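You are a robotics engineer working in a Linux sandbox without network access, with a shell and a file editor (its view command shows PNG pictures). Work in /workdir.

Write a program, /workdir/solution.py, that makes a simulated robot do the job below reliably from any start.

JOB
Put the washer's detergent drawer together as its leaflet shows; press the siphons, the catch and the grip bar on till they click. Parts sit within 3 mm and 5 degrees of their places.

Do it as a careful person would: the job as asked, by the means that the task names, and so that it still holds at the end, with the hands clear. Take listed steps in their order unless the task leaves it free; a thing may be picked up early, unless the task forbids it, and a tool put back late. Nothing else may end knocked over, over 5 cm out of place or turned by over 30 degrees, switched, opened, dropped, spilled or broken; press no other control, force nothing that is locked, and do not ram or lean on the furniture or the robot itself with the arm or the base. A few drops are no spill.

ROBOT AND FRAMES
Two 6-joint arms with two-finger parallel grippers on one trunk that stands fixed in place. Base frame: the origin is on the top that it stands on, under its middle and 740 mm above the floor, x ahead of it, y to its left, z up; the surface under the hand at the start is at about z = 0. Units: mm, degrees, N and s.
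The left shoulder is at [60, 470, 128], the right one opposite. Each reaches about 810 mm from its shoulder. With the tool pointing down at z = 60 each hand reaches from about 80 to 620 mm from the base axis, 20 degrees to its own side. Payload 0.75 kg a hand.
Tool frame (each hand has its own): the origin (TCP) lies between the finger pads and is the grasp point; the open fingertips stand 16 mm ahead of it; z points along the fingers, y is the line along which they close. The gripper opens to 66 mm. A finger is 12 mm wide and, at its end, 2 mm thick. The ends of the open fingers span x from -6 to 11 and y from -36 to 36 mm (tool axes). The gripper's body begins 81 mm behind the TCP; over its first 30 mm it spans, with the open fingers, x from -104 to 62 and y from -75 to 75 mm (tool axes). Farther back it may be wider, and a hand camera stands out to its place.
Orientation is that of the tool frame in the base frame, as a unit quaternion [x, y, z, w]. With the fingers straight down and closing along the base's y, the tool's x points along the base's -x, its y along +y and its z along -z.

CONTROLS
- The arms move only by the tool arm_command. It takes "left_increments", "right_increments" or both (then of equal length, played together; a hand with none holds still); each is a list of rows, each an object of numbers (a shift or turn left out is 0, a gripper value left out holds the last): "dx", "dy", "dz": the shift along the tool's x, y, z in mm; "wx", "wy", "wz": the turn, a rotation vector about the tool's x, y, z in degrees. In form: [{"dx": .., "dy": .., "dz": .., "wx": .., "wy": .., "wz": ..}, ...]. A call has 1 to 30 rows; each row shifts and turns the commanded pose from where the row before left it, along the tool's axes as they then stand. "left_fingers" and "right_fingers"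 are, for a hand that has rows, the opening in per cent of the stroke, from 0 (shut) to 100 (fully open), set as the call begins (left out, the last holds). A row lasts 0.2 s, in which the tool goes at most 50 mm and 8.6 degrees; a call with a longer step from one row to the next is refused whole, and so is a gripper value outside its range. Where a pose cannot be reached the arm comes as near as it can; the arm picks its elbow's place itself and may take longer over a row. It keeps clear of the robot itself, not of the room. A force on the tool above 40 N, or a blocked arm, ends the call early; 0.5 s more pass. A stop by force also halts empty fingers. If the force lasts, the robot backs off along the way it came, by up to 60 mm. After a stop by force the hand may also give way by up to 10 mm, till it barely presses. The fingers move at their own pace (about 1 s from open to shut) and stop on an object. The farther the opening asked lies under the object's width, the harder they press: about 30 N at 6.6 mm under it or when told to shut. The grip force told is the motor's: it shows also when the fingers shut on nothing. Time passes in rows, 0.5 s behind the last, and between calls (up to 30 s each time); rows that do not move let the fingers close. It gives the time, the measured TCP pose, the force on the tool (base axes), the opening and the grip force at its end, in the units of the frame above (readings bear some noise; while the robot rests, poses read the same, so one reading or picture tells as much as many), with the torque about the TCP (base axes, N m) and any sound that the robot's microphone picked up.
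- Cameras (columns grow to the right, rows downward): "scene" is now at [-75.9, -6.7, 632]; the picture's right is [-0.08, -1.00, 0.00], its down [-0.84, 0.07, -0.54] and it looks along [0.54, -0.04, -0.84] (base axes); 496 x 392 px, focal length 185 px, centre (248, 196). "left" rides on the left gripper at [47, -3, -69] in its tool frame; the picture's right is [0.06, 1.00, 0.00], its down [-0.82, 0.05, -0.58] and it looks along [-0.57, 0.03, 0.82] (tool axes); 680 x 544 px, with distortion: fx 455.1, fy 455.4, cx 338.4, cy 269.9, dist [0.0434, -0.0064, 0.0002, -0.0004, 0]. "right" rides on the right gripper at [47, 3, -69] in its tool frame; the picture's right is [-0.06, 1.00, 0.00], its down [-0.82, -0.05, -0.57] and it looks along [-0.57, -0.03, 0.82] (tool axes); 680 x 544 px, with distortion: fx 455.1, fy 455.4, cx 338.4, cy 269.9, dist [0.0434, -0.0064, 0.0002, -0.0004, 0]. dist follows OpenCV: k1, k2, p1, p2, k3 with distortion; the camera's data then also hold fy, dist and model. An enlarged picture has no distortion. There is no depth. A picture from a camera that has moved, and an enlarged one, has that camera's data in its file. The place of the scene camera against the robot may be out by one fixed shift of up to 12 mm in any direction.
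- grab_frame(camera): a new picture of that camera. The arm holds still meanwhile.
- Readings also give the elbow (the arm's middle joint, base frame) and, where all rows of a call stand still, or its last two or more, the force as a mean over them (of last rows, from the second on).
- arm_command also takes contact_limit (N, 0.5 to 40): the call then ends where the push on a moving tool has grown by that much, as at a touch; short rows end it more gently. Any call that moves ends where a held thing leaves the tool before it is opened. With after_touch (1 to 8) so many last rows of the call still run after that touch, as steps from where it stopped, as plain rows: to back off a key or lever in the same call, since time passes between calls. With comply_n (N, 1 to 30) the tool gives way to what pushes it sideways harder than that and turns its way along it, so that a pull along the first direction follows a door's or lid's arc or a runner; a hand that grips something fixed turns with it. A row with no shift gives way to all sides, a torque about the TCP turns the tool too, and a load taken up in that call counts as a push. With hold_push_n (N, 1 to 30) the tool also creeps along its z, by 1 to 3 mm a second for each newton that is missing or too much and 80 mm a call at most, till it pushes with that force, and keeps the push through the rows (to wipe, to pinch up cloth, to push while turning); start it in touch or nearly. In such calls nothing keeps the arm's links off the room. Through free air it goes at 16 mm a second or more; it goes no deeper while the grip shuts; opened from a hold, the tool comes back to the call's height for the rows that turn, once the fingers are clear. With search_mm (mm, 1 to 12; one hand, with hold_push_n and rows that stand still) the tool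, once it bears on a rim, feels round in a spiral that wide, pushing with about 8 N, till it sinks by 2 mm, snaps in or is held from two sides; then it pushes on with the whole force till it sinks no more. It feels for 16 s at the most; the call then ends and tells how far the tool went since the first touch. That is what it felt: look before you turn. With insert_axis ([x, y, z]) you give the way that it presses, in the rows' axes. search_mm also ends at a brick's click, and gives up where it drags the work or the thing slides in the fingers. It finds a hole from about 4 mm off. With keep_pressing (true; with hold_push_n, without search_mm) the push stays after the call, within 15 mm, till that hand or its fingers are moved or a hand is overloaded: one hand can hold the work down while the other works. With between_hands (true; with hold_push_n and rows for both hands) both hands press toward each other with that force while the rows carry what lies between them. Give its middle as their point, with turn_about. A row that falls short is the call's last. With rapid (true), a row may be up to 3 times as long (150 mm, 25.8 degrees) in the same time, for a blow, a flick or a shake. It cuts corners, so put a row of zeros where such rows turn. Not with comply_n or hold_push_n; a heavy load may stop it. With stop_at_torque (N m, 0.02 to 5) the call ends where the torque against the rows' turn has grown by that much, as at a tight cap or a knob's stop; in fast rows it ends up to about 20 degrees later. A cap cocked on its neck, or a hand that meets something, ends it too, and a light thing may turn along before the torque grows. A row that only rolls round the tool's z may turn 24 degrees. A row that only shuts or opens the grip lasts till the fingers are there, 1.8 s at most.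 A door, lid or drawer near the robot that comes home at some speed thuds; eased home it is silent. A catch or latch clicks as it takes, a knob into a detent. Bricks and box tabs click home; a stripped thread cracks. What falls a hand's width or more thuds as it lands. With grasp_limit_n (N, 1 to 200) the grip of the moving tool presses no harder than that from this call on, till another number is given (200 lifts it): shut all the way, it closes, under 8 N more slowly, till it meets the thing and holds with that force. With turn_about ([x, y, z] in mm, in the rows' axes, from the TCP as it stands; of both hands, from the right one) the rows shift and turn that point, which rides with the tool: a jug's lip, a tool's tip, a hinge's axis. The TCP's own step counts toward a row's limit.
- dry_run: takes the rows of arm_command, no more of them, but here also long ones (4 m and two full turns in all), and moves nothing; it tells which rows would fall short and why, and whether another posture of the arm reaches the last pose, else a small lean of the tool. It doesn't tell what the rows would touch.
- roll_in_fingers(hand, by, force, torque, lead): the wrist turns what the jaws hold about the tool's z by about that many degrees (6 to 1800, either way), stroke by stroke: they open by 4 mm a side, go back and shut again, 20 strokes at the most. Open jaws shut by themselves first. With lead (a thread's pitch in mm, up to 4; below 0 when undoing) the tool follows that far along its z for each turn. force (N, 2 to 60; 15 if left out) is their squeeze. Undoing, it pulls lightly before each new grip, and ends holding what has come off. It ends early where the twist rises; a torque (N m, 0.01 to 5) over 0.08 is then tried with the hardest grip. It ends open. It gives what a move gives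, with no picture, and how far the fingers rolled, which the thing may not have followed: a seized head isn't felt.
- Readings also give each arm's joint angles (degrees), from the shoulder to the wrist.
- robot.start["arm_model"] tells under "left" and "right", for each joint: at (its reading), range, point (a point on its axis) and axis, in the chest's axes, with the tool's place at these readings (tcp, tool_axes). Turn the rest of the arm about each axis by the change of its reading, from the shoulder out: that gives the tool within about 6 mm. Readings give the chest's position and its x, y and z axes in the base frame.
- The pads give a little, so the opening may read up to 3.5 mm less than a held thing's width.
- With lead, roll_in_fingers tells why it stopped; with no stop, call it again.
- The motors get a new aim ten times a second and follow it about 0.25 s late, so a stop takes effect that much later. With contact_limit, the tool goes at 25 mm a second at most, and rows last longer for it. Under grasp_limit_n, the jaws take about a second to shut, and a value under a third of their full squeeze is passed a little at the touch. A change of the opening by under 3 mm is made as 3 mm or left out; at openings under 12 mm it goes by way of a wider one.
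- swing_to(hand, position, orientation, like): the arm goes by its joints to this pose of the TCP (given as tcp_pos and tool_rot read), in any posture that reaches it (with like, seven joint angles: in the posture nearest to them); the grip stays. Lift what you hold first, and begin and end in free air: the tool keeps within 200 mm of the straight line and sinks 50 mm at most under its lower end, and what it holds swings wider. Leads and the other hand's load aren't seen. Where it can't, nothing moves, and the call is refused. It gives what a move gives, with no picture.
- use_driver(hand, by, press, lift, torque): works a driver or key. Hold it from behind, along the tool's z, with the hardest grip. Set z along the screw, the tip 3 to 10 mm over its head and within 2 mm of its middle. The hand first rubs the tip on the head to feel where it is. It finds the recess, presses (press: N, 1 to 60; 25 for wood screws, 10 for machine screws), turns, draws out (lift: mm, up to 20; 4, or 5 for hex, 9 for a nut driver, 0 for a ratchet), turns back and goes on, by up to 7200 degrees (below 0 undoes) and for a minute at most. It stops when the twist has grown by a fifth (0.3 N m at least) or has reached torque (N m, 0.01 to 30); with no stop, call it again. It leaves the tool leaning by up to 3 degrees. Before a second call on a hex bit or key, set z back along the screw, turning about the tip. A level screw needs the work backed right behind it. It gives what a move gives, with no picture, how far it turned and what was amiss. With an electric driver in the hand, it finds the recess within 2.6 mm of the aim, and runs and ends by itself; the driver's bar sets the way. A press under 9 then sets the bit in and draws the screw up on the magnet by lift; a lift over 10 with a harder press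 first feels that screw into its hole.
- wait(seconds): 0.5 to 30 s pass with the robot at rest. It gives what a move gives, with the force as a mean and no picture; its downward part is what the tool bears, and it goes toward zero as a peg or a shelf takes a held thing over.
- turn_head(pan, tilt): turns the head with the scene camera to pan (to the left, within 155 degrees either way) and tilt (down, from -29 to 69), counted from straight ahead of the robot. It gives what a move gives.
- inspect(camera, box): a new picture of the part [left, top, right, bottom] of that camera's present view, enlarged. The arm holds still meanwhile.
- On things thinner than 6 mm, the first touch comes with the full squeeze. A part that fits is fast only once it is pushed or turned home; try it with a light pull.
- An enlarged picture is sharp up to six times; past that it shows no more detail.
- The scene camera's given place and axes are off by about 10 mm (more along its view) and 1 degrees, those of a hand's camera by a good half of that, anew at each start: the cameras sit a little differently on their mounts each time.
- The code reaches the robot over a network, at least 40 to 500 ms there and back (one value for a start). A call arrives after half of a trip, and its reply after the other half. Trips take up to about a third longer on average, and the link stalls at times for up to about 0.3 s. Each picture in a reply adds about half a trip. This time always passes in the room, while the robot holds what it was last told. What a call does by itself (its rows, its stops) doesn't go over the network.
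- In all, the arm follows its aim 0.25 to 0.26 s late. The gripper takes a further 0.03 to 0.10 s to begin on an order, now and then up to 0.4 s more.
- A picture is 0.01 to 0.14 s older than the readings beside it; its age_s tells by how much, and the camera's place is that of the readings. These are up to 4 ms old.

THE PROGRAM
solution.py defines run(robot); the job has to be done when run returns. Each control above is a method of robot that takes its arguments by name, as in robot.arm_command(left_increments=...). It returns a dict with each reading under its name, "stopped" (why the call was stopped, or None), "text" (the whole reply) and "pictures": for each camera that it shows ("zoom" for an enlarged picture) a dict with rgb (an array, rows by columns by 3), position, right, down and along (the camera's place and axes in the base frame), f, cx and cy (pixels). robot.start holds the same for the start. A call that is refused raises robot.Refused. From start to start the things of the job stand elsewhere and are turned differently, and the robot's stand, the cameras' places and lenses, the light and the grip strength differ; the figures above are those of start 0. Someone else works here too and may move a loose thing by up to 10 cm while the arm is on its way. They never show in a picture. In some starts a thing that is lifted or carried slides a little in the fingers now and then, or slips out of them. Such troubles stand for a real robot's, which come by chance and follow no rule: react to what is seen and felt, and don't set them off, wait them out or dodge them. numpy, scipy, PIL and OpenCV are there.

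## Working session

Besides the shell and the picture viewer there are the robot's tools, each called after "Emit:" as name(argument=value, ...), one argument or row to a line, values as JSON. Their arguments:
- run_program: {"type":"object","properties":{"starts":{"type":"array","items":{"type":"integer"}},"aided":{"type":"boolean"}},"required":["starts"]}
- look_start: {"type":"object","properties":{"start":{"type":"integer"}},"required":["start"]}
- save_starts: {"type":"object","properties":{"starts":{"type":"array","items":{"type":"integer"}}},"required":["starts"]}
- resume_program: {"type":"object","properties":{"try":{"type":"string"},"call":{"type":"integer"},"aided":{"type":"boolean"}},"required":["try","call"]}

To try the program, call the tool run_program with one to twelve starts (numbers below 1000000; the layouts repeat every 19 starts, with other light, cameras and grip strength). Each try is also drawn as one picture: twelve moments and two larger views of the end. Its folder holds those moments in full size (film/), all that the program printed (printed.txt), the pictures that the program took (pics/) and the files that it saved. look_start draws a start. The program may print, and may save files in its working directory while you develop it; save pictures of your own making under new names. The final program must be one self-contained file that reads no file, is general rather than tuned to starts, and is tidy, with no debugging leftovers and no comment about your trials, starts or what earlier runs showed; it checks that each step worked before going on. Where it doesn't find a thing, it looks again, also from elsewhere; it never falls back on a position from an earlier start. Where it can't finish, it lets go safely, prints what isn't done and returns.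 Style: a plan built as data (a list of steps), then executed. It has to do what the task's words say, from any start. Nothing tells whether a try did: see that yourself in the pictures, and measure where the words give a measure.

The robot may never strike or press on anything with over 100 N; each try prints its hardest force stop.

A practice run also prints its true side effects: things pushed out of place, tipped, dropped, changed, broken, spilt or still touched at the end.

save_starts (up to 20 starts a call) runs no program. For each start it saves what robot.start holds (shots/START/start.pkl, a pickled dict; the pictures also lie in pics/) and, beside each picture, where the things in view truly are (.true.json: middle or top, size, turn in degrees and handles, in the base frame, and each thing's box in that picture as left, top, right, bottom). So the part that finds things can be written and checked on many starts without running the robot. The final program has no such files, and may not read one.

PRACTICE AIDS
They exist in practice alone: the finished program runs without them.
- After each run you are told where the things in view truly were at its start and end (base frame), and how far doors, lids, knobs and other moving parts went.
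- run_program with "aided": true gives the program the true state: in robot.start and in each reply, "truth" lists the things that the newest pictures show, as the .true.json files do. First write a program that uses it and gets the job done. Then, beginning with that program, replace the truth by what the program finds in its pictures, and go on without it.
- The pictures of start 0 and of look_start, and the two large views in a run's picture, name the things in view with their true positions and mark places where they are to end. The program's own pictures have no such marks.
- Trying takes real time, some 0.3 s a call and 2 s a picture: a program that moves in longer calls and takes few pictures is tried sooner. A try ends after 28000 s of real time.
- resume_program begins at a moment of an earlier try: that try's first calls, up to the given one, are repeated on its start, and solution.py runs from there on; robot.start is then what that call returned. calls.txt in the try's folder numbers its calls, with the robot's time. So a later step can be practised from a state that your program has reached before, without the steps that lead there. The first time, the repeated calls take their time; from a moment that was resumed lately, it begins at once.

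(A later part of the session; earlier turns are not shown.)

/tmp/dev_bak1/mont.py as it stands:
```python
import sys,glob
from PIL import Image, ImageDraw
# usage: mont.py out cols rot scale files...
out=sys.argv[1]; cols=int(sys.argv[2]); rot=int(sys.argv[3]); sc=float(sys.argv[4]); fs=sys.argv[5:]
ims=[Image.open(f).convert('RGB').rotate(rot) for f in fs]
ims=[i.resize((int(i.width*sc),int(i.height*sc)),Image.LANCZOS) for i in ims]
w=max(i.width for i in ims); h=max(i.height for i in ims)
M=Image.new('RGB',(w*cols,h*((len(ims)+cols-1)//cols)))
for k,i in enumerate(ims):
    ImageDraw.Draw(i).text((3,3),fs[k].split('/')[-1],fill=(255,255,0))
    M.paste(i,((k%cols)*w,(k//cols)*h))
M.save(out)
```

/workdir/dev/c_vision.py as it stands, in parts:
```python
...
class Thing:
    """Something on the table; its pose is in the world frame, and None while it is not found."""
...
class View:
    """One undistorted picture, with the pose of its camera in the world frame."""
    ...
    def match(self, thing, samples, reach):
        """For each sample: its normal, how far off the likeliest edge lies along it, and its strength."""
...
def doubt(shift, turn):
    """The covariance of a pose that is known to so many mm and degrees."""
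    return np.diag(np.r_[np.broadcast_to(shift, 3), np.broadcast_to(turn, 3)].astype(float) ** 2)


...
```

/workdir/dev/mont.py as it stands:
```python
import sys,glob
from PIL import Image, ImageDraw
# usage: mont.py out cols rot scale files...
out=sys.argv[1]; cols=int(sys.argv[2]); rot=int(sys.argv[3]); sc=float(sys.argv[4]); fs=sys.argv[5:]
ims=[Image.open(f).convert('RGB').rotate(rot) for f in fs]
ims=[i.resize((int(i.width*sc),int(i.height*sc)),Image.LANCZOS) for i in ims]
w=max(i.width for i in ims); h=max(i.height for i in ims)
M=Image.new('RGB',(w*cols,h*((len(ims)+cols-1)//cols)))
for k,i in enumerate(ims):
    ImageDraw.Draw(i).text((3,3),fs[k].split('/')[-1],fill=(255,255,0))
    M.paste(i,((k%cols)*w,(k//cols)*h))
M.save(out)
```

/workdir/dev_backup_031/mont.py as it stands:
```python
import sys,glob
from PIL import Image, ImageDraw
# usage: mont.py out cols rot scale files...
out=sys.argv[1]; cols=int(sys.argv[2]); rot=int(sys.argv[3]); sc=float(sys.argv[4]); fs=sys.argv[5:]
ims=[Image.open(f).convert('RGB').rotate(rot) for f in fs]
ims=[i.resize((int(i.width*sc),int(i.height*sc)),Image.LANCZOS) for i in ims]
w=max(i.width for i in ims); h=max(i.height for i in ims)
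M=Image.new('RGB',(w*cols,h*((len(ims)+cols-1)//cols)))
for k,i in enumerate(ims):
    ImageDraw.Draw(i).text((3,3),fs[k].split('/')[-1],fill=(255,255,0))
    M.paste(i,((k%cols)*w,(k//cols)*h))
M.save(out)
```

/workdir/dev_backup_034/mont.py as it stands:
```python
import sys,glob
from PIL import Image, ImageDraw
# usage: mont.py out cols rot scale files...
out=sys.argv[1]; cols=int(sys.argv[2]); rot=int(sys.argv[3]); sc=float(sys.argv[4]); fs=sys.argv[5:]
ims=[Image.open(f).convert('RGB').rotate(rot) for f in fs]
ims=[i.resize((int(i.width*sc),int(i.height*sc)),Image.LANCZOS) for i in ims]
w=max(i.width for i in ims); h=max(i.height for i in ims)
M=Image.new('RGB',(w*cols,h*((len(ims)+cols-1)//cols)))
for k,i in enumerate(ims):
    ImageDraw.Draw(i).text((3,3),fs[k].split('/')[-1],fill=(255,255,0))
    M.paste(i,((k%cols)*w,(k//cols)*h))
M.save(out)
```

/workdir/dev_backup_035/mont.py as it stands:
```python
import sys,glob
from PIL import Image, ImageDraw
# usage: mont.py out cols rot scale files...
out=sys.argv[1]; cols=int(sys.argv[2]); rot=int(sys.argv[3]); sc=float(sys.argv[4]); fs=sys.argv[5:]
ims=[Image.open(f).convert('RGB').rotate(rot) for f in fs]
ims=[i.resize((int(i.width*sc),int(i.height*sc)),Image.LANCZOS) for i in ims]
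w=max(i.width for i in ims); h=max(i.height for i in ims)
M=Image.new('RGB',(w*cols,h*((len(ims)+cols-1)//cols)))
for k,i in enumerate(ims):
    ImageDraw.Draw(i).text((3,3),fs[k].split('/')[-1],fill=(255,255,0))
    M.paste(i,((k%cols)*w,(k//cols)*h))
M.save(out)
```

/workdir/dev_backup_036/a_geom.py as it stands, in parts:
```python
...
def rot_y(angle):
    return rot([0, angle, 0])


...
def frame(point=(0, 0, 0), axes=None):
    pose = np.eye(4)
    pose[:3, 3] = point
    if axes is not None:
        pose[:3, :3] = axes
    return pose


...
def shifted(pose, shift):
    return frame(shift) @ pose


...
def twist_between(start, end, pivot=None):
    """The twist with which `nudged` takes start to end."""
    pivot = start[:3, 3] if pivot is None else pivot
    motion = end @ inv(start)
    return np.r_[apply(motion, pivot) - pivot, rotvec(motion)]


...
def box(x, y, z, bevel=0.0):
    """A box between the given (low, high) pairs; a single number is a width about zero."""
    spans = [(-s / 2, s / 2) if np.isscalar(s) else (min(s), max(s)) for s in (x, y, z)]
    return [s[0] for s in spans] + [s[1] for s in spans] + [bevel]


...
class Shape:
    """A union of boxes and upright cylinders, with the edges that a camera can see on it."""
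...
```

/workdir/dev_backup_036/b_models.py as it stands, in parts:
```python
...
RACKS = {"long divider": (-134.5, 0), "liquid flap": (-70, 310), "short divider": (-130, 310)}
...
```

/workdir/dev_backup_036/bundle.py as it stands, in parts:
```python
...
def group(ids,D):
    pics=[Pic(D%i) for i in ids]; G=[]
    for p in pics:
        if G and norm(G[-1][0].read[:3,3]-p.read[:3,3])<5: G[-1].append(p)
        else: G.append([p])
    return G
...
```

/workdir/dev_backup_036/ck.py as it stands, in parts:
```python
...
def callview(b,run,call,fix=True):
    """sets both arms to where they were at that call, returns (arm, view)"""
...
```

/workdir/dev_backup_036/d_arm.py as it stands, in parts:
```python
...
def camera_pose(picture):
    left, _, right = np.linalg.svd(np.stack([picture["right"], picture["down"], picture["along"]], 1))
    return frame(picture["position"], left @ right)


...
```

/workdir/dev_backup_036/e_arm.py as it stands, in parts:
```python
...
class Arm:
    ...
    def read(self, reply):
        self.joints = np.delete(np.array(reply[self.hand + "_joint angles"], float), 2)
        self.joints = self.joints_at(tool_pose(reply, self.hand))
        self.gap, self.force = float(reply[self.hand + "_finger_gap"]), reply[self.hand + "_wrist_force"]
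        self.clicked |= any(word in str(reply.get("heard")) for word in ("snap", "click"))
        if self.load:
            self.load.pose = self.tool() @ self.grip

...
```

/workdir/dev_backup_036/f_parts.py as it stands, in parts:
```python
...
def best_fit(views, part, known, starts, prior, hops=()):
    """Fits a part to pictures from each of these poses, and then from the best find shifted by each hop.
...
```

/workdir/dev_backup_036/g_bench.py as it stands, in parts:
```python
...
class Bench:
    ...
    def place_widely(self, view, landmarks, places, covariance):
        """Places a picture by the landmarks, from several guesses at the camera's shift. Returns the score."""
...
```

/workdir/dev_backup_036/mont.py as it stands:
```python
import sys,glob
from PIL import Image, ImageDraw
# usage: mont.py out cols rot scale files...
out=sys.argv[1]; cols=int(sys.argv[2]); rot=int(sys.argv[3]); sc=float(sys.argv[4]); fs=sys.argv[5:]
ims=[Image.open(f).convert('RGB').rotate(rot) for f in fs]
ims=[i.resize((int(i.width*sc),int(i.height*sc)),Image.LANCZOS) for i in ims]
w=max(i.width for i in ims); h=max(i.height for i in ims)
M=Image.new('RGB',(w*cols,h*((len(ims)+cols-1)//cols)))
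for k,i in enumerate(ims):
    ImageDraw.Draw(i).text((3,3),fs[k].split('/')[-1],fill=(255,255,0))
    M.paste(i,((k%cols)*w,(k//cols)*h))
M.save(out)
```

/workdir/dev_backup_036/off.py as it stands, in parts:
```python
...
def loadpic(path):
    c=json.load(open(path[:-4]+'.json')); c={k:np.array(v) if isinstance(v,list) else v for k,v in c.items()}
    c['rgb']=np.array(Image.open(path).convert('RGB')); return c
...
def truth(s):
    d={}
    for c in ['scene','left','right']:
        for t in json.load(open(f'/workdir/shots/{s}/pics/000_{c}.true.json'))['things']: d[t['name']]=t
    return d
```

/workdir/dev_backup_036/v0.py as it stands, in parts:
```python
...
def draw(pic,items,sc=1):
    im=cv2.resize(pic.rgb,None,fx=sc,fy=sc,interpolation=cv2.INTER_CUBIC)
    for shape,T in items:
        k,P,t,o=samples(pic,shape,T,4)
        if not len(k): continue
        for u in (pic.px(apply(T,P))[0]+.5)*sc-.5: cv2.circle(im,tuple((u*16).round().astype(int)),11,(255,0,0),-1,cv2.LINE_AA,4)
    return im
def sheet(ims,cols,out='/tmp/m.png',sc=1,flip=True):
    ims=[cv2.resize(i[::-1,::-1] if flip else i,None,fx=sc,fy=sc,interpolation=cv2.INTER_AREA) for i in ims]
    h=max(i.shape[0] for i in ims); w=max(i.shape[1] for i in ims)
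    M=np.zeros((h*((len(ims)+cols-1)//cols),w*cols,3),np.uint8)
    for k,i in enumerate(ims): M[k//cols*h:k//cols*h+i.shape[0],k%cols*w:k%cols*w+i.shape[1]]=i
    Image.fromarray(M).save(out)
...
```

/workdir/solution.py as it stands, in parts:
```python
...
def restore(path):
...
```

```bash
cd /workdir; ls; ls shots | head -50; cat dev/off.py; cat dev/ck.py; cat dev/devtail.txt; cat dev/mk.sh; cat dev/replay.py; cat /tmp/r3.py
```

```text
dev
dev_backup_031
dev_backup_034
dev_backup_035
dev_backup_036
pics
runs
shots
solution.py
start0
tt.py
0
1
10
11
12
13
14
15
16
17
18
2
3
4
5
6
7
8
9
# offline helpers
import json,glob,sys,pickle,time,os
from PIL import Image
for f in sorted(glob.glob('/workdir/dev/[a-z]_*.py')): exec(compile(open(f).read(),f,'exec'))
np.set_printoptions(precision=2,suppress=True,linewidth=200)
def loadpic(path):
    c=json.load(open(path[:-4]+'.json')); c={k:np.array(v) if isinstance(v,list) else v for k,v in c.items()}
    c['rgb']=np.array(Image.open(path).convert('RGB')); return c
def startmount(s,h):
    d=pickle.load(open(f'/workdir/shots/{s}/start.pkl','rb')); return inv(tool_pose(d,h))@camera_pose(d['pictures'][h])
def own_screens(M,gap=66,m=4): return [Screen(apply(inv(M),p),m) for p in hand_pieces(gap)[:4]]
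def draw(view,things,sc=1,others=None):
    im=cv2.resize(view.rgb,None,fx=sc,fy=sc,interpolation=cv2.INTER_CUBIC)
    for t in things:
        s=view.samples(t,things if others is None else others,4,3000)
        for u in (view.project(apply(t.pose,s[:,0]))[0]+.5)*sc-.5: cv2.circle(im,tuple((u*16).round().astype(int)),11,(255,0,0) if t.colour not in('orange','brown') else (0,255,255),-1,cv2.LINE_AA,4)
    return im
def sheet(ims,cols,out='/tmp/m.png',sc=1,flip=True,labels=None):
    ims=[cv2.resize(i[::-1,::-1] if flip else i,None,fx=sc,fy=sc,interpolation=cv2.INTER_AREA) for i in ims]
    h=max(i.shape[0] for i in ims); w=max(i.shape[1] for i in ims)
    M=np.zeros((h*((len(ims)+cols-1)//cols),w*cols,3),np.uint8)
    for k,i in enumerate(ims):
        if labels: cv2.putText(i,str(labels[k]),(3,14),0,.45,(255,255,0),1)
        M[k//cols*h:k//cols*h+i.shape[0],k%cols*w:k%cols*w+i.shape[1]]=i
    Image.fromarray(M).save(out)
def truth(s):
    d={}
    for c in ['scene','left','right']:
        for t in json.load(open(f'/workdir/shots/{s}/pics/000_{c}.true.json'))['things']: d[t['name']]=t
    return d
# offline: load a checkpoint
src="import os\n"+''.join(open(f).read() for f in sorted(__import__('glob').glob('/workdir/dev/[a-z]_*.py')))+open('/workdir/dev/devtail.txt').read()
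exec(compile(src,'all','exec'))
exec(open('/workdir/dev/off.py').read().replace("for f in sorted(glob.glob('/workdir/dev/[a-z]_*.py')): exec(compile(open(f).read(),f,'exec'))",""))
DEV['robot']=None
def note(*a,**k): print(a[0],' '.join('%s=%s' % (x, fmt(y)) for x, y in k.items()))
def offview(b,arm,path):
    pic=loadpic(path); j=arm.joints_at(camera_pose(pic)@inv(arm.told_mount))
    arm.joints=inverse(arm.hand,camera_pose(pic)@inv(arm.told_mount))[0]; 
    return pic,arm.joints
def callpic(run,call):
    n=[int(l.split()[0]) for l in open(f'/workdir/runs/{run}/calls.txt') if 'inspect' in l]
    return sorted(glob.glob(f'/workdir/runs/{run}/pics/*_zoom.png'),key=lambda f:int(f.split('/')[-1].split('_')[0]))[n.index(call)]
def callview(b,run,call,fix=True):
    """sets both arms to where they were at that call, returns (arm, view)"""
    L=pickle.load(open(f'/workdir/runs/{run}/log.pkl','rb'))
    e=[x for x in L if x[0]==call][0]; arm=b.arms[e[2]['camera']=='right']
    r=[x for x in L if x[0]<call and 'left_tcp_pos' in x[3]][-1][3]
    for a in b.arms: a.read(r)
    pic=loadpic(callpic(run,call)); j=arm.joints_at(camera_pose(pic)@inv(arm.told_mount))
    return arm,(b.fix(arm,pic,j) if fix else b.view(arm,j,pic))


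# ======== DEV ========
import pickle, time, sys, os, io, traceback
np.set_printoptions(precision=2, suppress=True, linewidth=200)
cv2.setNumThreads(1)
DEV = {'calls': 0, 'log': [], 'n': 0, 'f': None, 't': 0.0}
def say(*a):
    if DEV['f'] is None: DEV['f'] = open('dev.txt', 'w')
    print('[%d %.0fs]' % (DEV['calls'], DEV['t']), *a, file=DEV['f'], flush=True)
def fmt(v):
    if isinstance(v, (float, np.floating)): return '%.2f' % v
    if isinstance(v, np.ndarray): return '[' + ' '.join('%.1f' % x if abs(x) > 5 else '%.2f' % x for x in v.ravel()) + ']'
    if isinstance(v, (list, tuple)): return '(' + ' '.join(fmt(x) for x in v) + ')'
    return str(v)
def note(tag, view=None, things=(), **k):
    if view is not None:
        DEV['n'] += 1; tag = 'v%03d_%s' % (DEV['n'], tag)
        im = view.rgb.copy()
        for t in things:
            s = view.samples(t, DEV['bench'].things, 4, 2500)
            for u in view.project(apply(t.pose, s[:, 0]))[0]:
                cv2.circle(im, tuple((u * 16).round().astype(int)), 9, (255, 0, 0) if t.colour not in ('orange', 'brown') else (0, 255, 255), -1, cv2.LINE_AA, 4)
        cv2.imwrite(tag + '.jpg', im[::-1, ::-1, ::-1], [cv2.IMWRITE_JPEG_QUALITY, 88])
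    say(tag, ' '.join('%s=%s' % (a, fmt(b)) for a, b in k.items()))
class Spy:
    def __init__(s, robot): s.r = robot; s.start = robot.start; s.Refused = robot.Refused
    def __getattr__(s, name):
        f = getattr(s.r, name)
        def g(**k):
            r = f(**k); DEV['calls'] += 1; DEV['t'] = r.get('time_s', DEV['t'])
            b = DEV.get('bench')
            DEV['log'].append((DEV['calls'], name, k, {a: v for a, v in r.items() if a != 'pictures'}, b and [(a.aim, a.lag) for a in b.arms]))
            if r.get('stopped'): say('STOPPED', r['stopped'])
            if 'out of reach' in r.get('text', ''): say('STOPPED', [l for l in r['text'].split('\n') if 'out of reach' in l][0][55:])
            for l in r.get('text', '').split('\n'):
                if any(w in l.lower() for w in ('sound', 'click', 'thud', 'heard')): say('SOUND', l)
            return r
        return g
class Pick(pickle.Pickler):
    def persistent_id(s, o):
        if isinstance(o, Spy): return 'robot'
        if isinstance(o, type) and globals().get(o.__name__) is o and o.__name__ in OWN: return 'class ' + o.__name__
    def reducer_override(s, o):
        if isinstance(o, View): o.forget()
        if type(o).__name__ in OWN and not isinstance(o, type): return blank, (type(o).__name__,), o.__dict__
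        return NotImplemented
OWN = [n for n, v in list(globals().items()) if isinstance(v, type) and v.__module__ == __name__ and n not in ('Spy', 'Pick')]
def blank(name): return object.__new__(globals()[name])
Pick.persistent_id = lambda s, o: 'robot' if isinstance(o, Spy) else 'blank' if o is blank else None
class Unpick(pickle.Unpickler):
    def persistent_load(s, p): return blank if p == 'blank' else DEV['robot']
def checkpoint(bench, tag):
    say('CHECKPOINT', tag, 'call', DEV['calls'], 'cpu %.0f' % time.process_time())
    with open('ck_%s.pkl' % tag, 'wb') as f: Pick(f).dump((bench, DEV['calls'], DEV['n']))
    pickle.dump(DEV['log'], open('log.pkl', 'wb'))
def restore(path):
    bench, DEV['calls'], DEV['n'] = Unpick(open(path, 'rb')).load()
    fresh = make_parts()
    for n, p in bench.parts.items():
        for a in ('grasps', 'ups', 'turns', 'shape', 'stands'): setattr(p, a, getattr(fresh[n], a))
    DEV['bench'] = bench
    for p in bench.parts.values(): p.__dict__.setdefault('tried', [])
    if 'fixtures' not in bench.__dict__:
        bench.fixtures = [Thing("camera pole", Shape(rods=[rod(45, (0, 700))]), "any")] + [Thing("arm mount", Shape(rods=[rod(120, (0, 16), x, y), rod(62, (16, 180), x, y)]), "any") for x, y, _ in map(shoulder, SIDES)]
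        for f in bench.fixtures: f.pose = bench.pole.pose
    for a in bench.arms:
        a.__dict__.setdefault('hold', a.grip); a.__dict__.setdefault('clicked', False); a.__dict__.setdefault('held_gap', a.gap)
    for a in ('origin', 'errand'): bench.__dict__.setdefault(a, None)
    if bench.body.score == 0: bench.body.score = 1.0
    return bench
def steps_from(b, i, upto=10):
    for step in PLAN[i:upto]:
        say('STEP', step.part)
        ok = persist(b, do_step, step)
        if not ok: print('FAILED', step.part); say('FAILED', step.part); break
        checkpoint(b, step.part.replace(' ', '_'))
    persist(b, withdraw)
_insert = Fitting.insert
def _spy_insert(s): checkpoint(s.bench, 'held_%s_%d' % (s.part.name.replace(' ', '_'), DEV['calls'])); _insert(s)
Fitting.insert = _spy_insert
_init = Bench.__init__
def _spy_init(s, robot): _init(s, robot); DEV['bench'] = s
Bench.__init__ = _spy_init
def run(robot):
    DEV['robot'] = robot = Spy(robot)
    try: dev_run(robot)
    except Exception: say(traceback.format_exc()); print(traceback.format_exc()[-700:])
    pickle.dump(DEV['log'], open('log.pkl', 'wb'))
#!/bin/bash
# usage: mk.sh experiment_file
cd /workdir; { echo "import os; os.environ['OPENBLAS_NUM_THREADS']='1'"; cat dev/[a-z]_*.py | sed 's/^def run(robot)/def real_run(robot)/'; cat dev/devtail.txt; cat $1; } > solution.py; python3 -c "import ast;ast.parse(open('/workdir/solution.py').read())"
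# offline replay of the looks of an insertion. usage: exec; rows=replay(run, ckfile)
exec(open('/workdir/dev/ck.py').read())
import re
def note(*a,**k): pass
_L={}
def runlog(run):
    if run not in _L:
        _L.clear()
        n=[int(l.split()[0]) for l in open(f'/workdir/runs/{run}/calls.txt') if 'inspect' in l]
        fs=sorted(glob.glob(f'/workdir/runs/{run}/pics/*_zoom.png'),key=lambda f:int(f.split('/')[-1].split('_')[0]))
        _L[run]=pickle.load(open(f'/workdir/runs/{run}/log.pkl','rb')),dict(zip(n,fs))
    return _L[run]
def replay(run,ck,hook=None):
    b=restore(ck); c0=DEV['calls']; L,pics=runlog(run)
    arm=[a for a in b.arms if a.load][0]; step=[s for s in PLAN if s.part==arm.load.name][0]
    F=Fitting(b,step,b.errand); F.post_watcher=lambda:None
    L=[e for e in L if e[0]>c0]; rows=[]; first=True; i=0
    while i<len(L):
        e=L[i]
        if e[1]=='inspect':
            if not (i+1<len(L) and L[i+1][1]=='inspect'): break
            q={x[2]['camera']:loadpic(pics[x[0]]) for x in L[i:i+2]}
            b.photograph=lambda a,points=None:(q[a.hand],a.joints_at(camera_pose(q[a.hand])@inv(a.told_mount)))
            ok=True
            try:
                if arm.load is None:
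                    F.part.clicked=step.clicks; F.check()
                elif first: F.measure()
                else: F.see()
            except Setback: ok=False
            first=False
            rows.append(dict(call=e[0],held=arm.load is not None,ok=ok,miss=F.miss,height=F.height,off=misfit(b,step),engaged=F.height<step.lips[-1]-3,score=DEV.get('score')))
            if hook: hook(F,rows[-1])
            if arm.load is None: break
            i+=2; continue
        if e[2].get(arm.hand+'_fingers',0)>0: arm.load=None
        if 'left_tcp_pos' in e[3]:
            for a in b.arms: a.read(e[3])
        i+=1
    return step.part,rows
def cases(pat='*',runs='035_*'):
    return [(f.split('/')[-2],f) for f in sorted(glob.glob(f'/workdir/runs/{runs}/ck_held_{pat}_*.pkl')) if not re.search('start(46|52)',f)]
def _one(c):
    try: return (c[0],)+replay(*c)
    except Exception: print(c,traceback.format_exc()); return c[0],'',[]
def evaluate(cs,out=None):
    import multiprocessing as mp
    with mp.Pool(2) as p: R=p.map(_one,cs,1)
    if out: pickle.dump(R,open(out,'wb'))
    report(R); return R
def report(R):
    for s in PLAN:
        rs=[r for _,n,rows in R if n==s.part for r in rows]
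        if not rs: continue
        h=np.array([r['off'] for r in rs if r['held'] and r['engaged']] or [np.zeros(6)]); c=np.array([r['off'] for r in rs if not r['held']])
        lat=np.array([np.r_[r['miss'][:,:2].mean(0)] for r in rs if r['held'] and r['engaged']] or [np.zeros(2)])
        print('%-16s'%s.part,'held n=%d'%len(h),'mean',lat.mean(0),'rms',np.sqrt((lat**2).mean(0)),'max',abs(lat).max(0),'| check mean',c.mean(0),'rms',np.sqrt((c**2).mean(0)),'bad',sum(not r['ok'] for r in rs))
exec(open('/workdir/dev/replay.py').read())
def _one(c): return (c[0],)+replay(*c)
R=evaluate(cases(sys.argv[1],sys.argv[2]),'/tmp/R3.pkl')
```

```bash
cd /workdir; cat > /tmp/lay.py <<'E'
exec(open('/workdir/dev/off.py').read())
for s in range(19):
    t=truth(s)
    if s==0: print(list(t)); print(json.dumps(t[[k for k in t if 'leaf' in k][0]]))
    out=[]
    bx=None
    for k,v in t.items():
        p=v.get('middle') or v.get('top')
        out.append('%s(%d,%d)'%(k[:14],p[0],p[1]))
    print(s,' '.join(out))
E
python3 /tmp/lay.py; df -h /workdir | tail -1; du -sh runs
```

```text
['long divider', 'short divider', 'liquid flap', 'softener cup', 'bleach cup', 'front panel', 'softener siphon', 'bleach siphon', 'release catch', 'grip bar', 'drawer body', 'detergent drawer board', 'detergent drawer leaflet']
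{"name": "detergent drawer leaflet", "centre": [649.0, 10.0, 133.0], "size": [420.0, 193.0, 265.0], "yaw": -90.0, "tilt": 0, "foot_top_z": [0.0, 265.0], "box": [353, 307, 687, 550]}
/dev/vda        252G   15G   67G  18% /
13G	runsTraceback (most recent call last):
  File "/tmp/lay.py", line 9, in <module>
    out.append('%s(%d,%d)'%(k[:14],p[0],p[1]))
                                   ~^^^
TypeError: 'NoneType' object is not subscriptable
```

```bash
cd /workdir; cat > /tmp/lay.py <<'E'
exec(open('/workdir/dev/off.py').read())
for s in range(19):
    t=truth(s)
    out=[]
    b=np.array(t['drawer body']['centre'])
    for k,v in t.items():
        p=np.array(v.get('centre'))-b*[1,1,0]
        out.append('%s(%d,%d)'%(k.replace('detergent drawer ','')[:12].replace(' ','_'),p[0],p[1]))
    print(s,b,t['drawer body'].get('yaw'),' '.join(out[3:]))
E
python3 /tmp/lay.py
```

```text
0 [389.   3.  37.] -90.0 softener_cup(-46,-395) bleach_cup(11,-261) front_panel(60,236) softener_sip(38,-348) bleach_sipho(140,-382) release_catc(-156,-301) grip_bar(30,284) drawer_body(0,0) board(-10,7) leaflet(260,7)
1 [389.   4.  37.] -90.0 softener_cup(166,-367) bleach_cup(-5,-234) front_panel(22,394) softener_sip(48,-471) bleach_sipho(72,-409) release_catc(-66,-276) grip_bar(166,287) drawer_body(0,0) board(-10,6) leaflet(260,6)
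2 [389.   3.  37.] -90.0 softener_cup(-32,-400) bleach_cup(-5,-233) front_panel(43,259) softener_sip(90,-256) bleach_sipho(116,-379) release_catc(-214,-52) grip_bar(105,385) drawer_body(0,0) board(-10,7) leaflet(260,7)
3 [389. -47.  37.] -90.0 softener_cup(118,-294) bleach_cup(1,-277) front_panel(33,266) softener_sip(10,-420) bleach_sipho(-36,-373) release_catc(-179,83) grip_bar(0,402) drawer_body(0,0) board(-10,7) leaflet(260,7)
4 [389.   4.  37.] -90.0 softener_cup(170,-276) bleach_cup(-6,-262) front_panel(129,245) softener_sip(-44,-422) bleach_sipho(209,-378) release_catc(-209,-124) grip_bar(19,295) drawer_body(0,0) board(-10,6) leaflet(260,6)
5 [389.   4.  37.] -90.0 softener_cup(88,-273) bleach_cup(-36,-417) front_panel(67,412) softener_sip(146,-369) bleach_sipho(-37,-314) release_catc(-86,-286) grip_bar(143,285) drawer_body(0,0) board(-10,6) leaflet(260,6)
6 [389.   4.  37.] -90.0 softener_cup(128,-402) bleach_cup(-42,-256) front_panel(101,326) softener_sip(48,-379) bleach_sipho(149,-243) release_catc(-202,-119) grip_bar(14,391) drawer_body(0,0) board(-10,6) leaflet(260,6)
7 [339.   4.  37.] -90.0 softener_cup(85,-234) bleach_cup(3,-275) front_panel(-33,402) softener_sip(-15,-420) bleach_sipho(118,-385) drawer_body(0,0) board(-10,6) leaflet(263,33)
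8 [339.   4.  37.] -90.0 softener_cup(85,-234) bleach_cup(-41,-275) front_panel(147,290) softener_sip(37,-364) bleach_sipho(-27,-416) grip_bar(4,311) drawer_body(0,0) board(-10,6) leaflet(260,6)
9 [389.   4.  37.] -90.0 softener_cup(142,-263) bleach_cup(-19,-222) front_panel(-3,348) softener_sip(-3,-283) bleach_sipho(57,-377) release_catc(-173,-191) drawer_body(0,0) board(-10,6) leaflet(260,6)
10 [389.   3.  37.] -90.0 softener_cup(170,-283) bleach_cup(-25,-400) front_panel(72,400) softener_sip(-7,-261) bleach_sipho(59,-418) release_catc(-196,61) grip_bar(-18,336) drawer_body(0,0) board(-10,7) leaflet(260,7)
11 [389.   4.  37.] -90.0 softener_cup(82,-247) bleach_cup(-5,-234) front_panel(60,235) softener_sip(144,-318) bleach_sipho(101,-383) release_catc(-79,-330) grip_bar(117,379) drawer_body(0,0) board(-10,6) leaflet(260,6)
12 [389.   3.  37.] -90.0 softener_cup(-18,-417) bleach_cup(-5,-233) front_panel(87,259) softener_sip(-39,-330) bleach_sipho(151,-233) release_catc(-195,-131) grip_bar(149,328) drawer_body(0,0) board(-10,7) leaflet(260,7)
13 [389.   3.  37.] -90.0 softener_cup(119,-302) bleach_cup(-48,-388) front_panel(51,333) softener_sip(174,-387) bleach_sipho(25,-370) release_catc(-231,82) grip_bar(-34,309) drawer_body(0,0) board(-10,7) leaflet(260,7)
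14 [389.   3.  37.] -90.0 softener_cup(176,-294) bleach_cup(2,-252) front_panel(46,264) bleach_sipho(-28,-419) release_catc(-72,-221) grip_bar(38,405) drawer_body(0,0) board(-10,7) leaflet(260,7)
15 [389.   3.  37.] -90.0 softener_cup(85,-233) bleach_cup(-38,-244) front_panel(-1,463) softener_sip(38,-348) bleach_sipho(121,-408) release_catc(-209,-122) grip_bar(119,299) drawer_body(0,0) board(-10,7) leaflet(260,7)
16 [389. -47.  37.] -90.0 softener_cup(96,-247) bleach_cup(-5,-233) front_panel(31,285) softener_sip(63,-384) bleach_sipho(112,-387) release_catc(-88,-340) grip_bar(13,386) drawer_body(0,0) board(-10,7) leaflet(260,7)
17 [389.   4.  37.] -90.0 softener_cup(94,-244) bleach_cup(-11,-266) front_panel(152,266) softener_sip(107,-451) bleach_sipho(-40,-370) release_catc(-80,-321) grip_bar(73,352) drawer_body(0,0) board(-10,6) leaflet(260,6)
18 [389.   4.  37.] -90.0 softener_cup(118,-412) bleach_cup(96,-230) front_panel(206,316) softener_sip(14,-254) bleach_sipho(-21,-345) grip_bar(-17,348) drawer_body(0,0) board(-10,6) leaflet(260,6)
```

```bash
cd /workdir; ls runs/037_start69 | head -40; ls runs/037_start69/pics | head -30; python3 dev/mont.py /tmp/m.png 3 0 0.75 runs/037_start69/v0{01,02,03,06,07,08,09,10,11}_*.jpg
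```

```text
calls.txt
ck_bleach_cup.pkl
ck_bleach_siphon.pkl
ck_front_panel.pkl
ck_grip_bar.pkl
ck_held_bleach_cup_344.pkl
ck_held_front_panel_1463.pkl
ck_held_front_panel_1509.pkl
ck_held_grip_bar_1570.pkl
ck_held_liquid_flap_103.pkl
ck_held_long_divider_58.pkl
ck_held_release_catch_676.pkl
ck_held_short_divider_156.pkl
ck_held_short_divider_175.pkl
ck_held_softener_cup_230.pkl
ck_held_softener_cup_290.pkl
ck_held_softener_siphon_371.pkl
ck_liquid_flap.pkl
ck_long_divider.pkl
ck_release_catch.pkl
ck_short_divider.pkl
ck_softener_cup.pkl
ck_softener_siphon.pkl
ck_survey.pkl
dev.txt
film
film.png
log.pkl
pics
printed.txt
solution.py
v001_bearings.jpg
v002_fix.jpg
v003_fix.jpg
v004_fix.jpg
v005_fix.jpg
v006_fix.jpg
v007_scan.jpg
v008_fix.jpg
v009_scan.jpg
000_left.json
000_left.png
000_right.json
000_right.png
000_scene.json
000_scene.png
009_scene.json
009_scene.png
011_zoom.json
011_zoom.png
014_zoom.json
014_zoom.png
016_zoom.json
016_zoom.png
019_zoom.json
019_zoom.png
022_zoom.json
022_zoom.png
025_zoom.json
025_zoom.png
028_zoom.json
028_zoom.png
031_zoom.json
031_zoom.png
034_zoom.json
034_zoom.png
038_zoom.json
038_zoom.png
041_zoom.json
041_zoom.png
```

View /tmp/m.png

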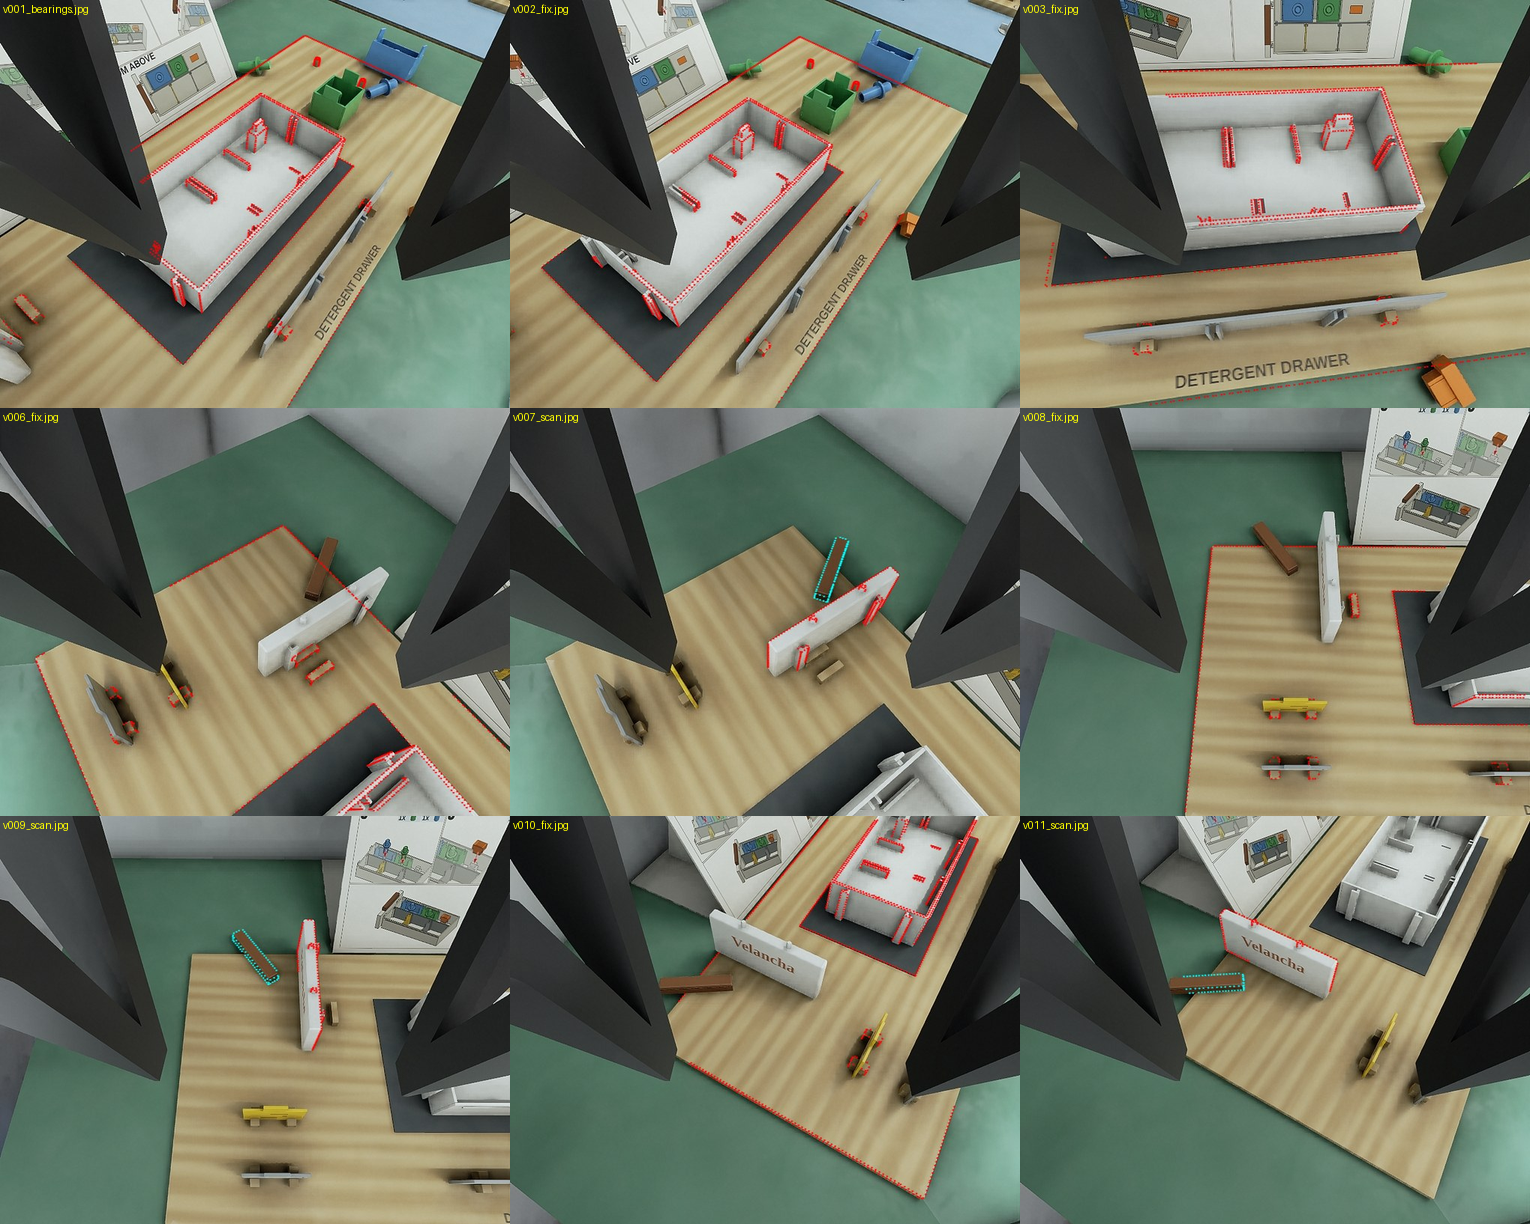

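```bash
cd /workdir; cat > /tmp/lf.py <<'E'
exec(open('/workdir/dev/ck.py').read())
def note(*a,**k): pass
ims=[];labs=[]
for run in sorted(glob.glob('/workdir/runs/03[567]_start*')):
    s=int(run.split('start')[-1])
    fs=sorted(glob.glob(run+'/pics/*_scene.png'))
    if len(fs)<2 or not os.path.exists(run+'/ck_survey.pkl'): continue
    b=restore(run+'/ck_survey.pkl')
    pic=loadpic(fs[1])
    view, landmarks = View(pic, camera_pose(pic), [], np.ones(3)), [b.board, b.body]
    sc=b.place_widely(view, landmarks, itertools.product((-300, -370, -440), (-80, 0, 80)), doubt(35, 1.5))
    card=Thing("leaflet", Shape([box((0, 40), 420, (0, 306))],spacing=3), None, frame([163.5, 10, 0], rot_y(30)))
    p0=card.pose
    t=time.time()
    starts = [shifted(p0, y * Y) for y in range(-60, 61, 20)]
    score=best_fit([view], card, [b.board,b.body], starts, (p0, doubt((4, 40, 3), 0.3)))
    print(s,s%19,'%.2f %.2f'%(sc,score),twist_between(p0,card.pose),'%.2f'%(time.time()-t))
    if len(ims)<5 or s%19==7: ims.append(draw(view,[card,b.board,b.body],1)); labs.append(s)
sheet(ims,3,flip=False,labels=labs)
E
python3 /tmp/lf.py
```

```text
45 7 0.66 0.80 [ 3.66 21.73 -0.    0.33 -0.02 -0.09] 0.03
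46 8 0.76 0.86 [-5.1  -0.22  1.34  0.1   0.03 -0.04] 0.04
47 9 0.68 0.62 [-12.07   6.3   -4.7   -0.05   0.11  -0.2 ] 0.04
48 10 0.69 0.69 [-6.52 -9.89 -6.35  0.4  -0.02 -0.11] 0.04
49 11 0.61 0.70 [-0.25 -0.14  1.96  0.06 -0.   -0.11] 0.04
50 12 0.74 0.86 [-5.94 -0.    2.09  0.14  0.01 -0.05] 0.04
51 13 0.56 0.65 [ 1.84 17.19  0.27 -0.01  0.01 -0.32] 0.04
52 14 0.63 0.72 [ 0.63 -0.24  2.78  0.12  0.01 -0.11] 0.04
53 15 0.76 0.84 [-5.96 -0.58  1.44  0.13  0.02 -0.05] 0.03
54 16 0.75 0.84 [-6.4  -0.83  1.86  0.3   0.03 -0.16] 0.04
55 17 0.64 0.72 [ 2.39 -0.86  2.61 -0.03  0.01 -0.04] 0.04
56 18 0.77 0.85 [-5.54 -0.44  3.06  0.14 -0.02 -0.06] 0.04
57 0 0.70 0.77 [ 0.29 -1.99  1.87  0.03  0.02 -0.1 ] 0.04
58 1 0.65 0.66 [ 2.16 -4.67  3.4   0.33  0.02  0.06] 0.04
59 2 0.64 0.83 [-5.86  0.29  2.37  0.13 -0.   -0.04] 0.03
60 3 0.75 0.84 [-5.87 -0.64  2.17  0.17  0.02 -0.09] 0.04
61 4 0.67 0.68 [ 1.74 -2.65  4.49  0.13 -0.01 -0.1 ] 0.04
62 5 0.62 0.70 [ 0.47 -3.83  2.08  0.13 -0.02 -0.13] 0.04
63 6 0.61 0.74 [-0.82 -1.07  4.61 -0.1   0.   -0.05] 0.04
64 7 0.54 0.72 [ 1.41 23.33  3.17  0.14 -0.01 -0.16] 0.04
65 8 0.73 0.85 [-6.42 -0.17  1.61  0.16  0.04 -0.07] 0.04
66 9 0.64 0.67 [-12.56   5.14  -5.88  -0.16   0.12  -0.13] 0.04
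67 10 0.56 0.73 [ 0.51 -5.7   2.15  0.09 -0.02 -0.13] 0.04
68 11 0.75 0.85 [-6.28  0.4   2.63  0.1  -0.02 -0.05] 0.04
69 12 0.71 0.85 [ 0.43 -0.53  3.07  0.33 -0.01 -0.32] 0.04
70 13 0.66 0.65 [-7.79  2.67 -2.24  0.    0.01 -0.35] 0.04
71 14 0.66 0.83 [-4.98  0.29  3.34  0.11 -0.01 -0.03] 0.03
72 15 0.64 0.67 [-4.57  4.9  -0.14 -0.18  0.01 -0.14] 0.04
73 16 0.73 0.86 [-6.98 -0.36  2.63  0.22  0.05 -0.14] 0.03
74 17 0.48 0.49 [  0.96 -29.13   7.15  -0.14  -0.04   0.03] 0.03
75 18 0.64 0.84 [ 3.87 -6.51 -0.06  0.51  0.01 -0.17] 0.03
76 0 0.52 0.64 [ 0.74 16.44  1.4  -0.01 -0.01 -0.04] 0.04
77 1 0.67 0.82 [-5.74 -0.14  2.87  0.12 -0.01 -0.05] 0.04
78 2 0.66 0.84 [ 2.62 -1.6   2.61  0.41  0.03 -0.17] 0.04
79 3 0.56 0.79 [-0.58 -0.32  1.03  0.09 -0.   -0.12] 0.04
80 4 0.68 0.63 [-13.99   6.86  -4.78  -0.24   0.16  -0.16] 0.04
```

View /tmp/m.png

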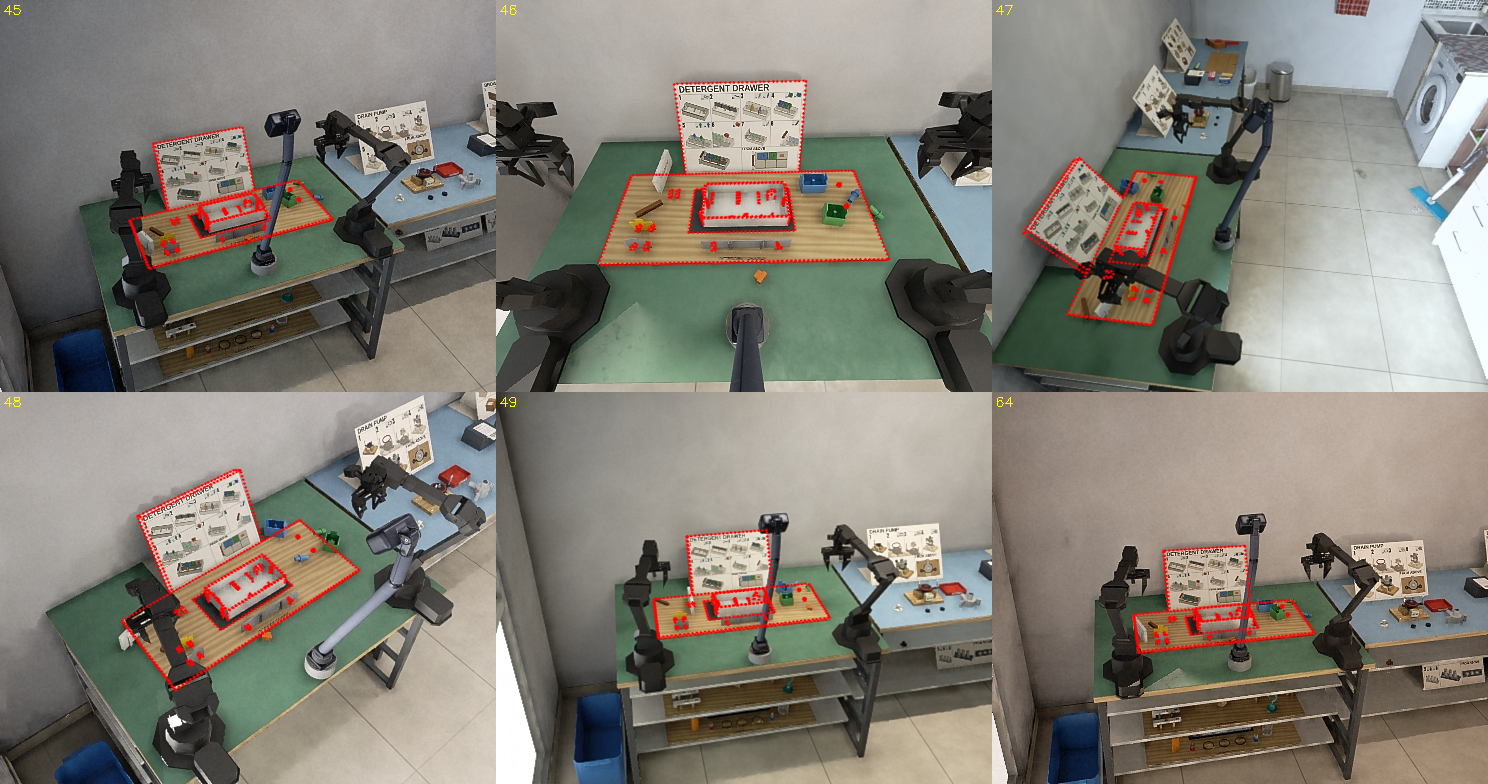

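```bash
cd /workdir; cat > /tmp/lf.py <<'E'
exec(open('/workdir/dev/ck.py').read())
import re
def note(*a,**k): pass
def one(run):
    s=int(run.split('start')[-1])
    if not os.path.exists(run+'/ck_survey.pkl'): return ''
    b=restore(run+'/ck_survey.pkl')
    for p in b.parts.values():
        if p.name not in RACKS: p.pose=None
    L=open(run+'/dev.txt').read().split('\n')
    m=[int(re.match(r'\[(\d+)',l).group(1)) for l in L if ' mount ' in l][:2]
    calls=[int(l.split()[0]) for l in open(run+'/calls.txt') if 'inspect' in l]
    out=''
    card=Thing("leaflet", Shape([box((0, 40), 420, (0, 306))],spacing=3), None, frame([163.5, 10, 0], rot_y(30)))
    p0=card.pose; b.leaflet=card
    for c in m:
        views=[callview(b,run.split('/')[-1],k)[1] for k in [k for k in calls if k<=c][-4:]]
        card.pose=p0
        starts = [shifted(p0, y * Y) for y in range(-40, 41, 10)]
        score=best_fit(views, card, b.things, starts, (p0, doubt((3, 40, 0.1), 0.1)))
        out+=' | %.2f %s'%(score,twist_between(p0,card.pose)[:3])
    return '%d %d'%(s,s%19)+out
import multiprocessing as mp
with mp.Pool(2) as p:
    for r in p.imap(one,sorted(glob.glob('/workdir/runs/03[567]_start*'))): print(r,flush=True)
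E
timeout 560 python3 /tmp/lf.py
```

```text
45 7
46 8
47 9
48 10
49 11
50 12
51 13
52 14
53 15
54 16
55 17
56 18
57 0 | 0.80 [-3.37  0.07 -0.01] | 0.74 [5.64 6.58 0.2 ]
58 1 | 0.84 [-4.09 -0.47  0.04] | 0.82 [-3.17  0.25  0.01]
59 2 | 0.76 [ 5.5  -6.76  0.07] | 0.83 [ 2.73 -7.49 -0.02]
60 3 | 0.90 [-4.62  0.25  0.06] | 0.81 [-3.57 -0.06 -0.03]
61 4 | 0.73 [-4.47  0.32  0.02] | 0.80 [-3.19  0.1   0.01]
62 5 | 0.88 [3.66 2.65 0.37] | 0.81 [-3.7   0.15  0.02]
63 6 | 0.84 [-3.76 -0.27  0.04] | 0.77 [-3.65 -0.21 -0.01]
64 7 | 0.82 [-0.58 26.85 -0.01] | 0.84 [-0.85 27.03 -0.04]
65 8 | 0.79 [-3.78 -0.01 -0.01] | 0.89 [ 3.24 -2.93 -0.04]
66 9 | 0.79 [-3.58 -0.21 -0.02] | 0.84 [-3.93 -0.41 -0.01]
67 10 | 0.77 [-2.72 -1.01  0.  ] | 0.76 [ 6.44 -4.45 -0.02]
68 11 | 0.81 [-0.97 -1.88 -0.01] | 0.87 [-3.61 -0.1   0.03]
69 12 | 0.78 [-2.5  -0.73  0.01] | 0.87 [-3.44 -0.29 -0.  ]
70 13 | 0.70 [-2.97 -0.49  0.01] | 0.87 [-3.37 -0.24 -0.06]
71 14 | 0.88 [3.65 3.02 0.11] | 0.84 [-2.87  0.03  0.08]
72 15 | 0.75 [-2.54 -0.73 -0.  ] | 0.78 [-0.16  2.31 -0.03]
73 16 | 0.87 [-3.63 -0.03  0.07] | 0.86 [-3.63  0.54 -0.03]
74 17 | 0.69 [ 0.01 -2.9  -0.02] | 0.67 [-3.84 -0.2  -0.  ]
75 18 | 0.80 [-2.44 -1.43 -0.01] | 0.88 [ 3.29 -2.92 -0.04]
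76 0 | 0.74 [ 6.14 -7.34 -0.14] | 0.82 [-3.51 -0.08 -0.  ]
77 1 | 0.83 [-3.85 -0.06 -0.04] | 0.75 [-3.04  0.34  0.01]
78 2 | 0.88 [-3.53  0.06 -0.01] | 0.66 [-3.6  -0.28  0.  ]
79 3 | 0.89 [-3.12 -0.56 -0.01] | 0.89 [-4.1  -0.04 -0.08]
80 4 | 0.85 [-3.27 -0.4  -0.  ] | 0.78 [-3.35  0.36 -0.02]
```

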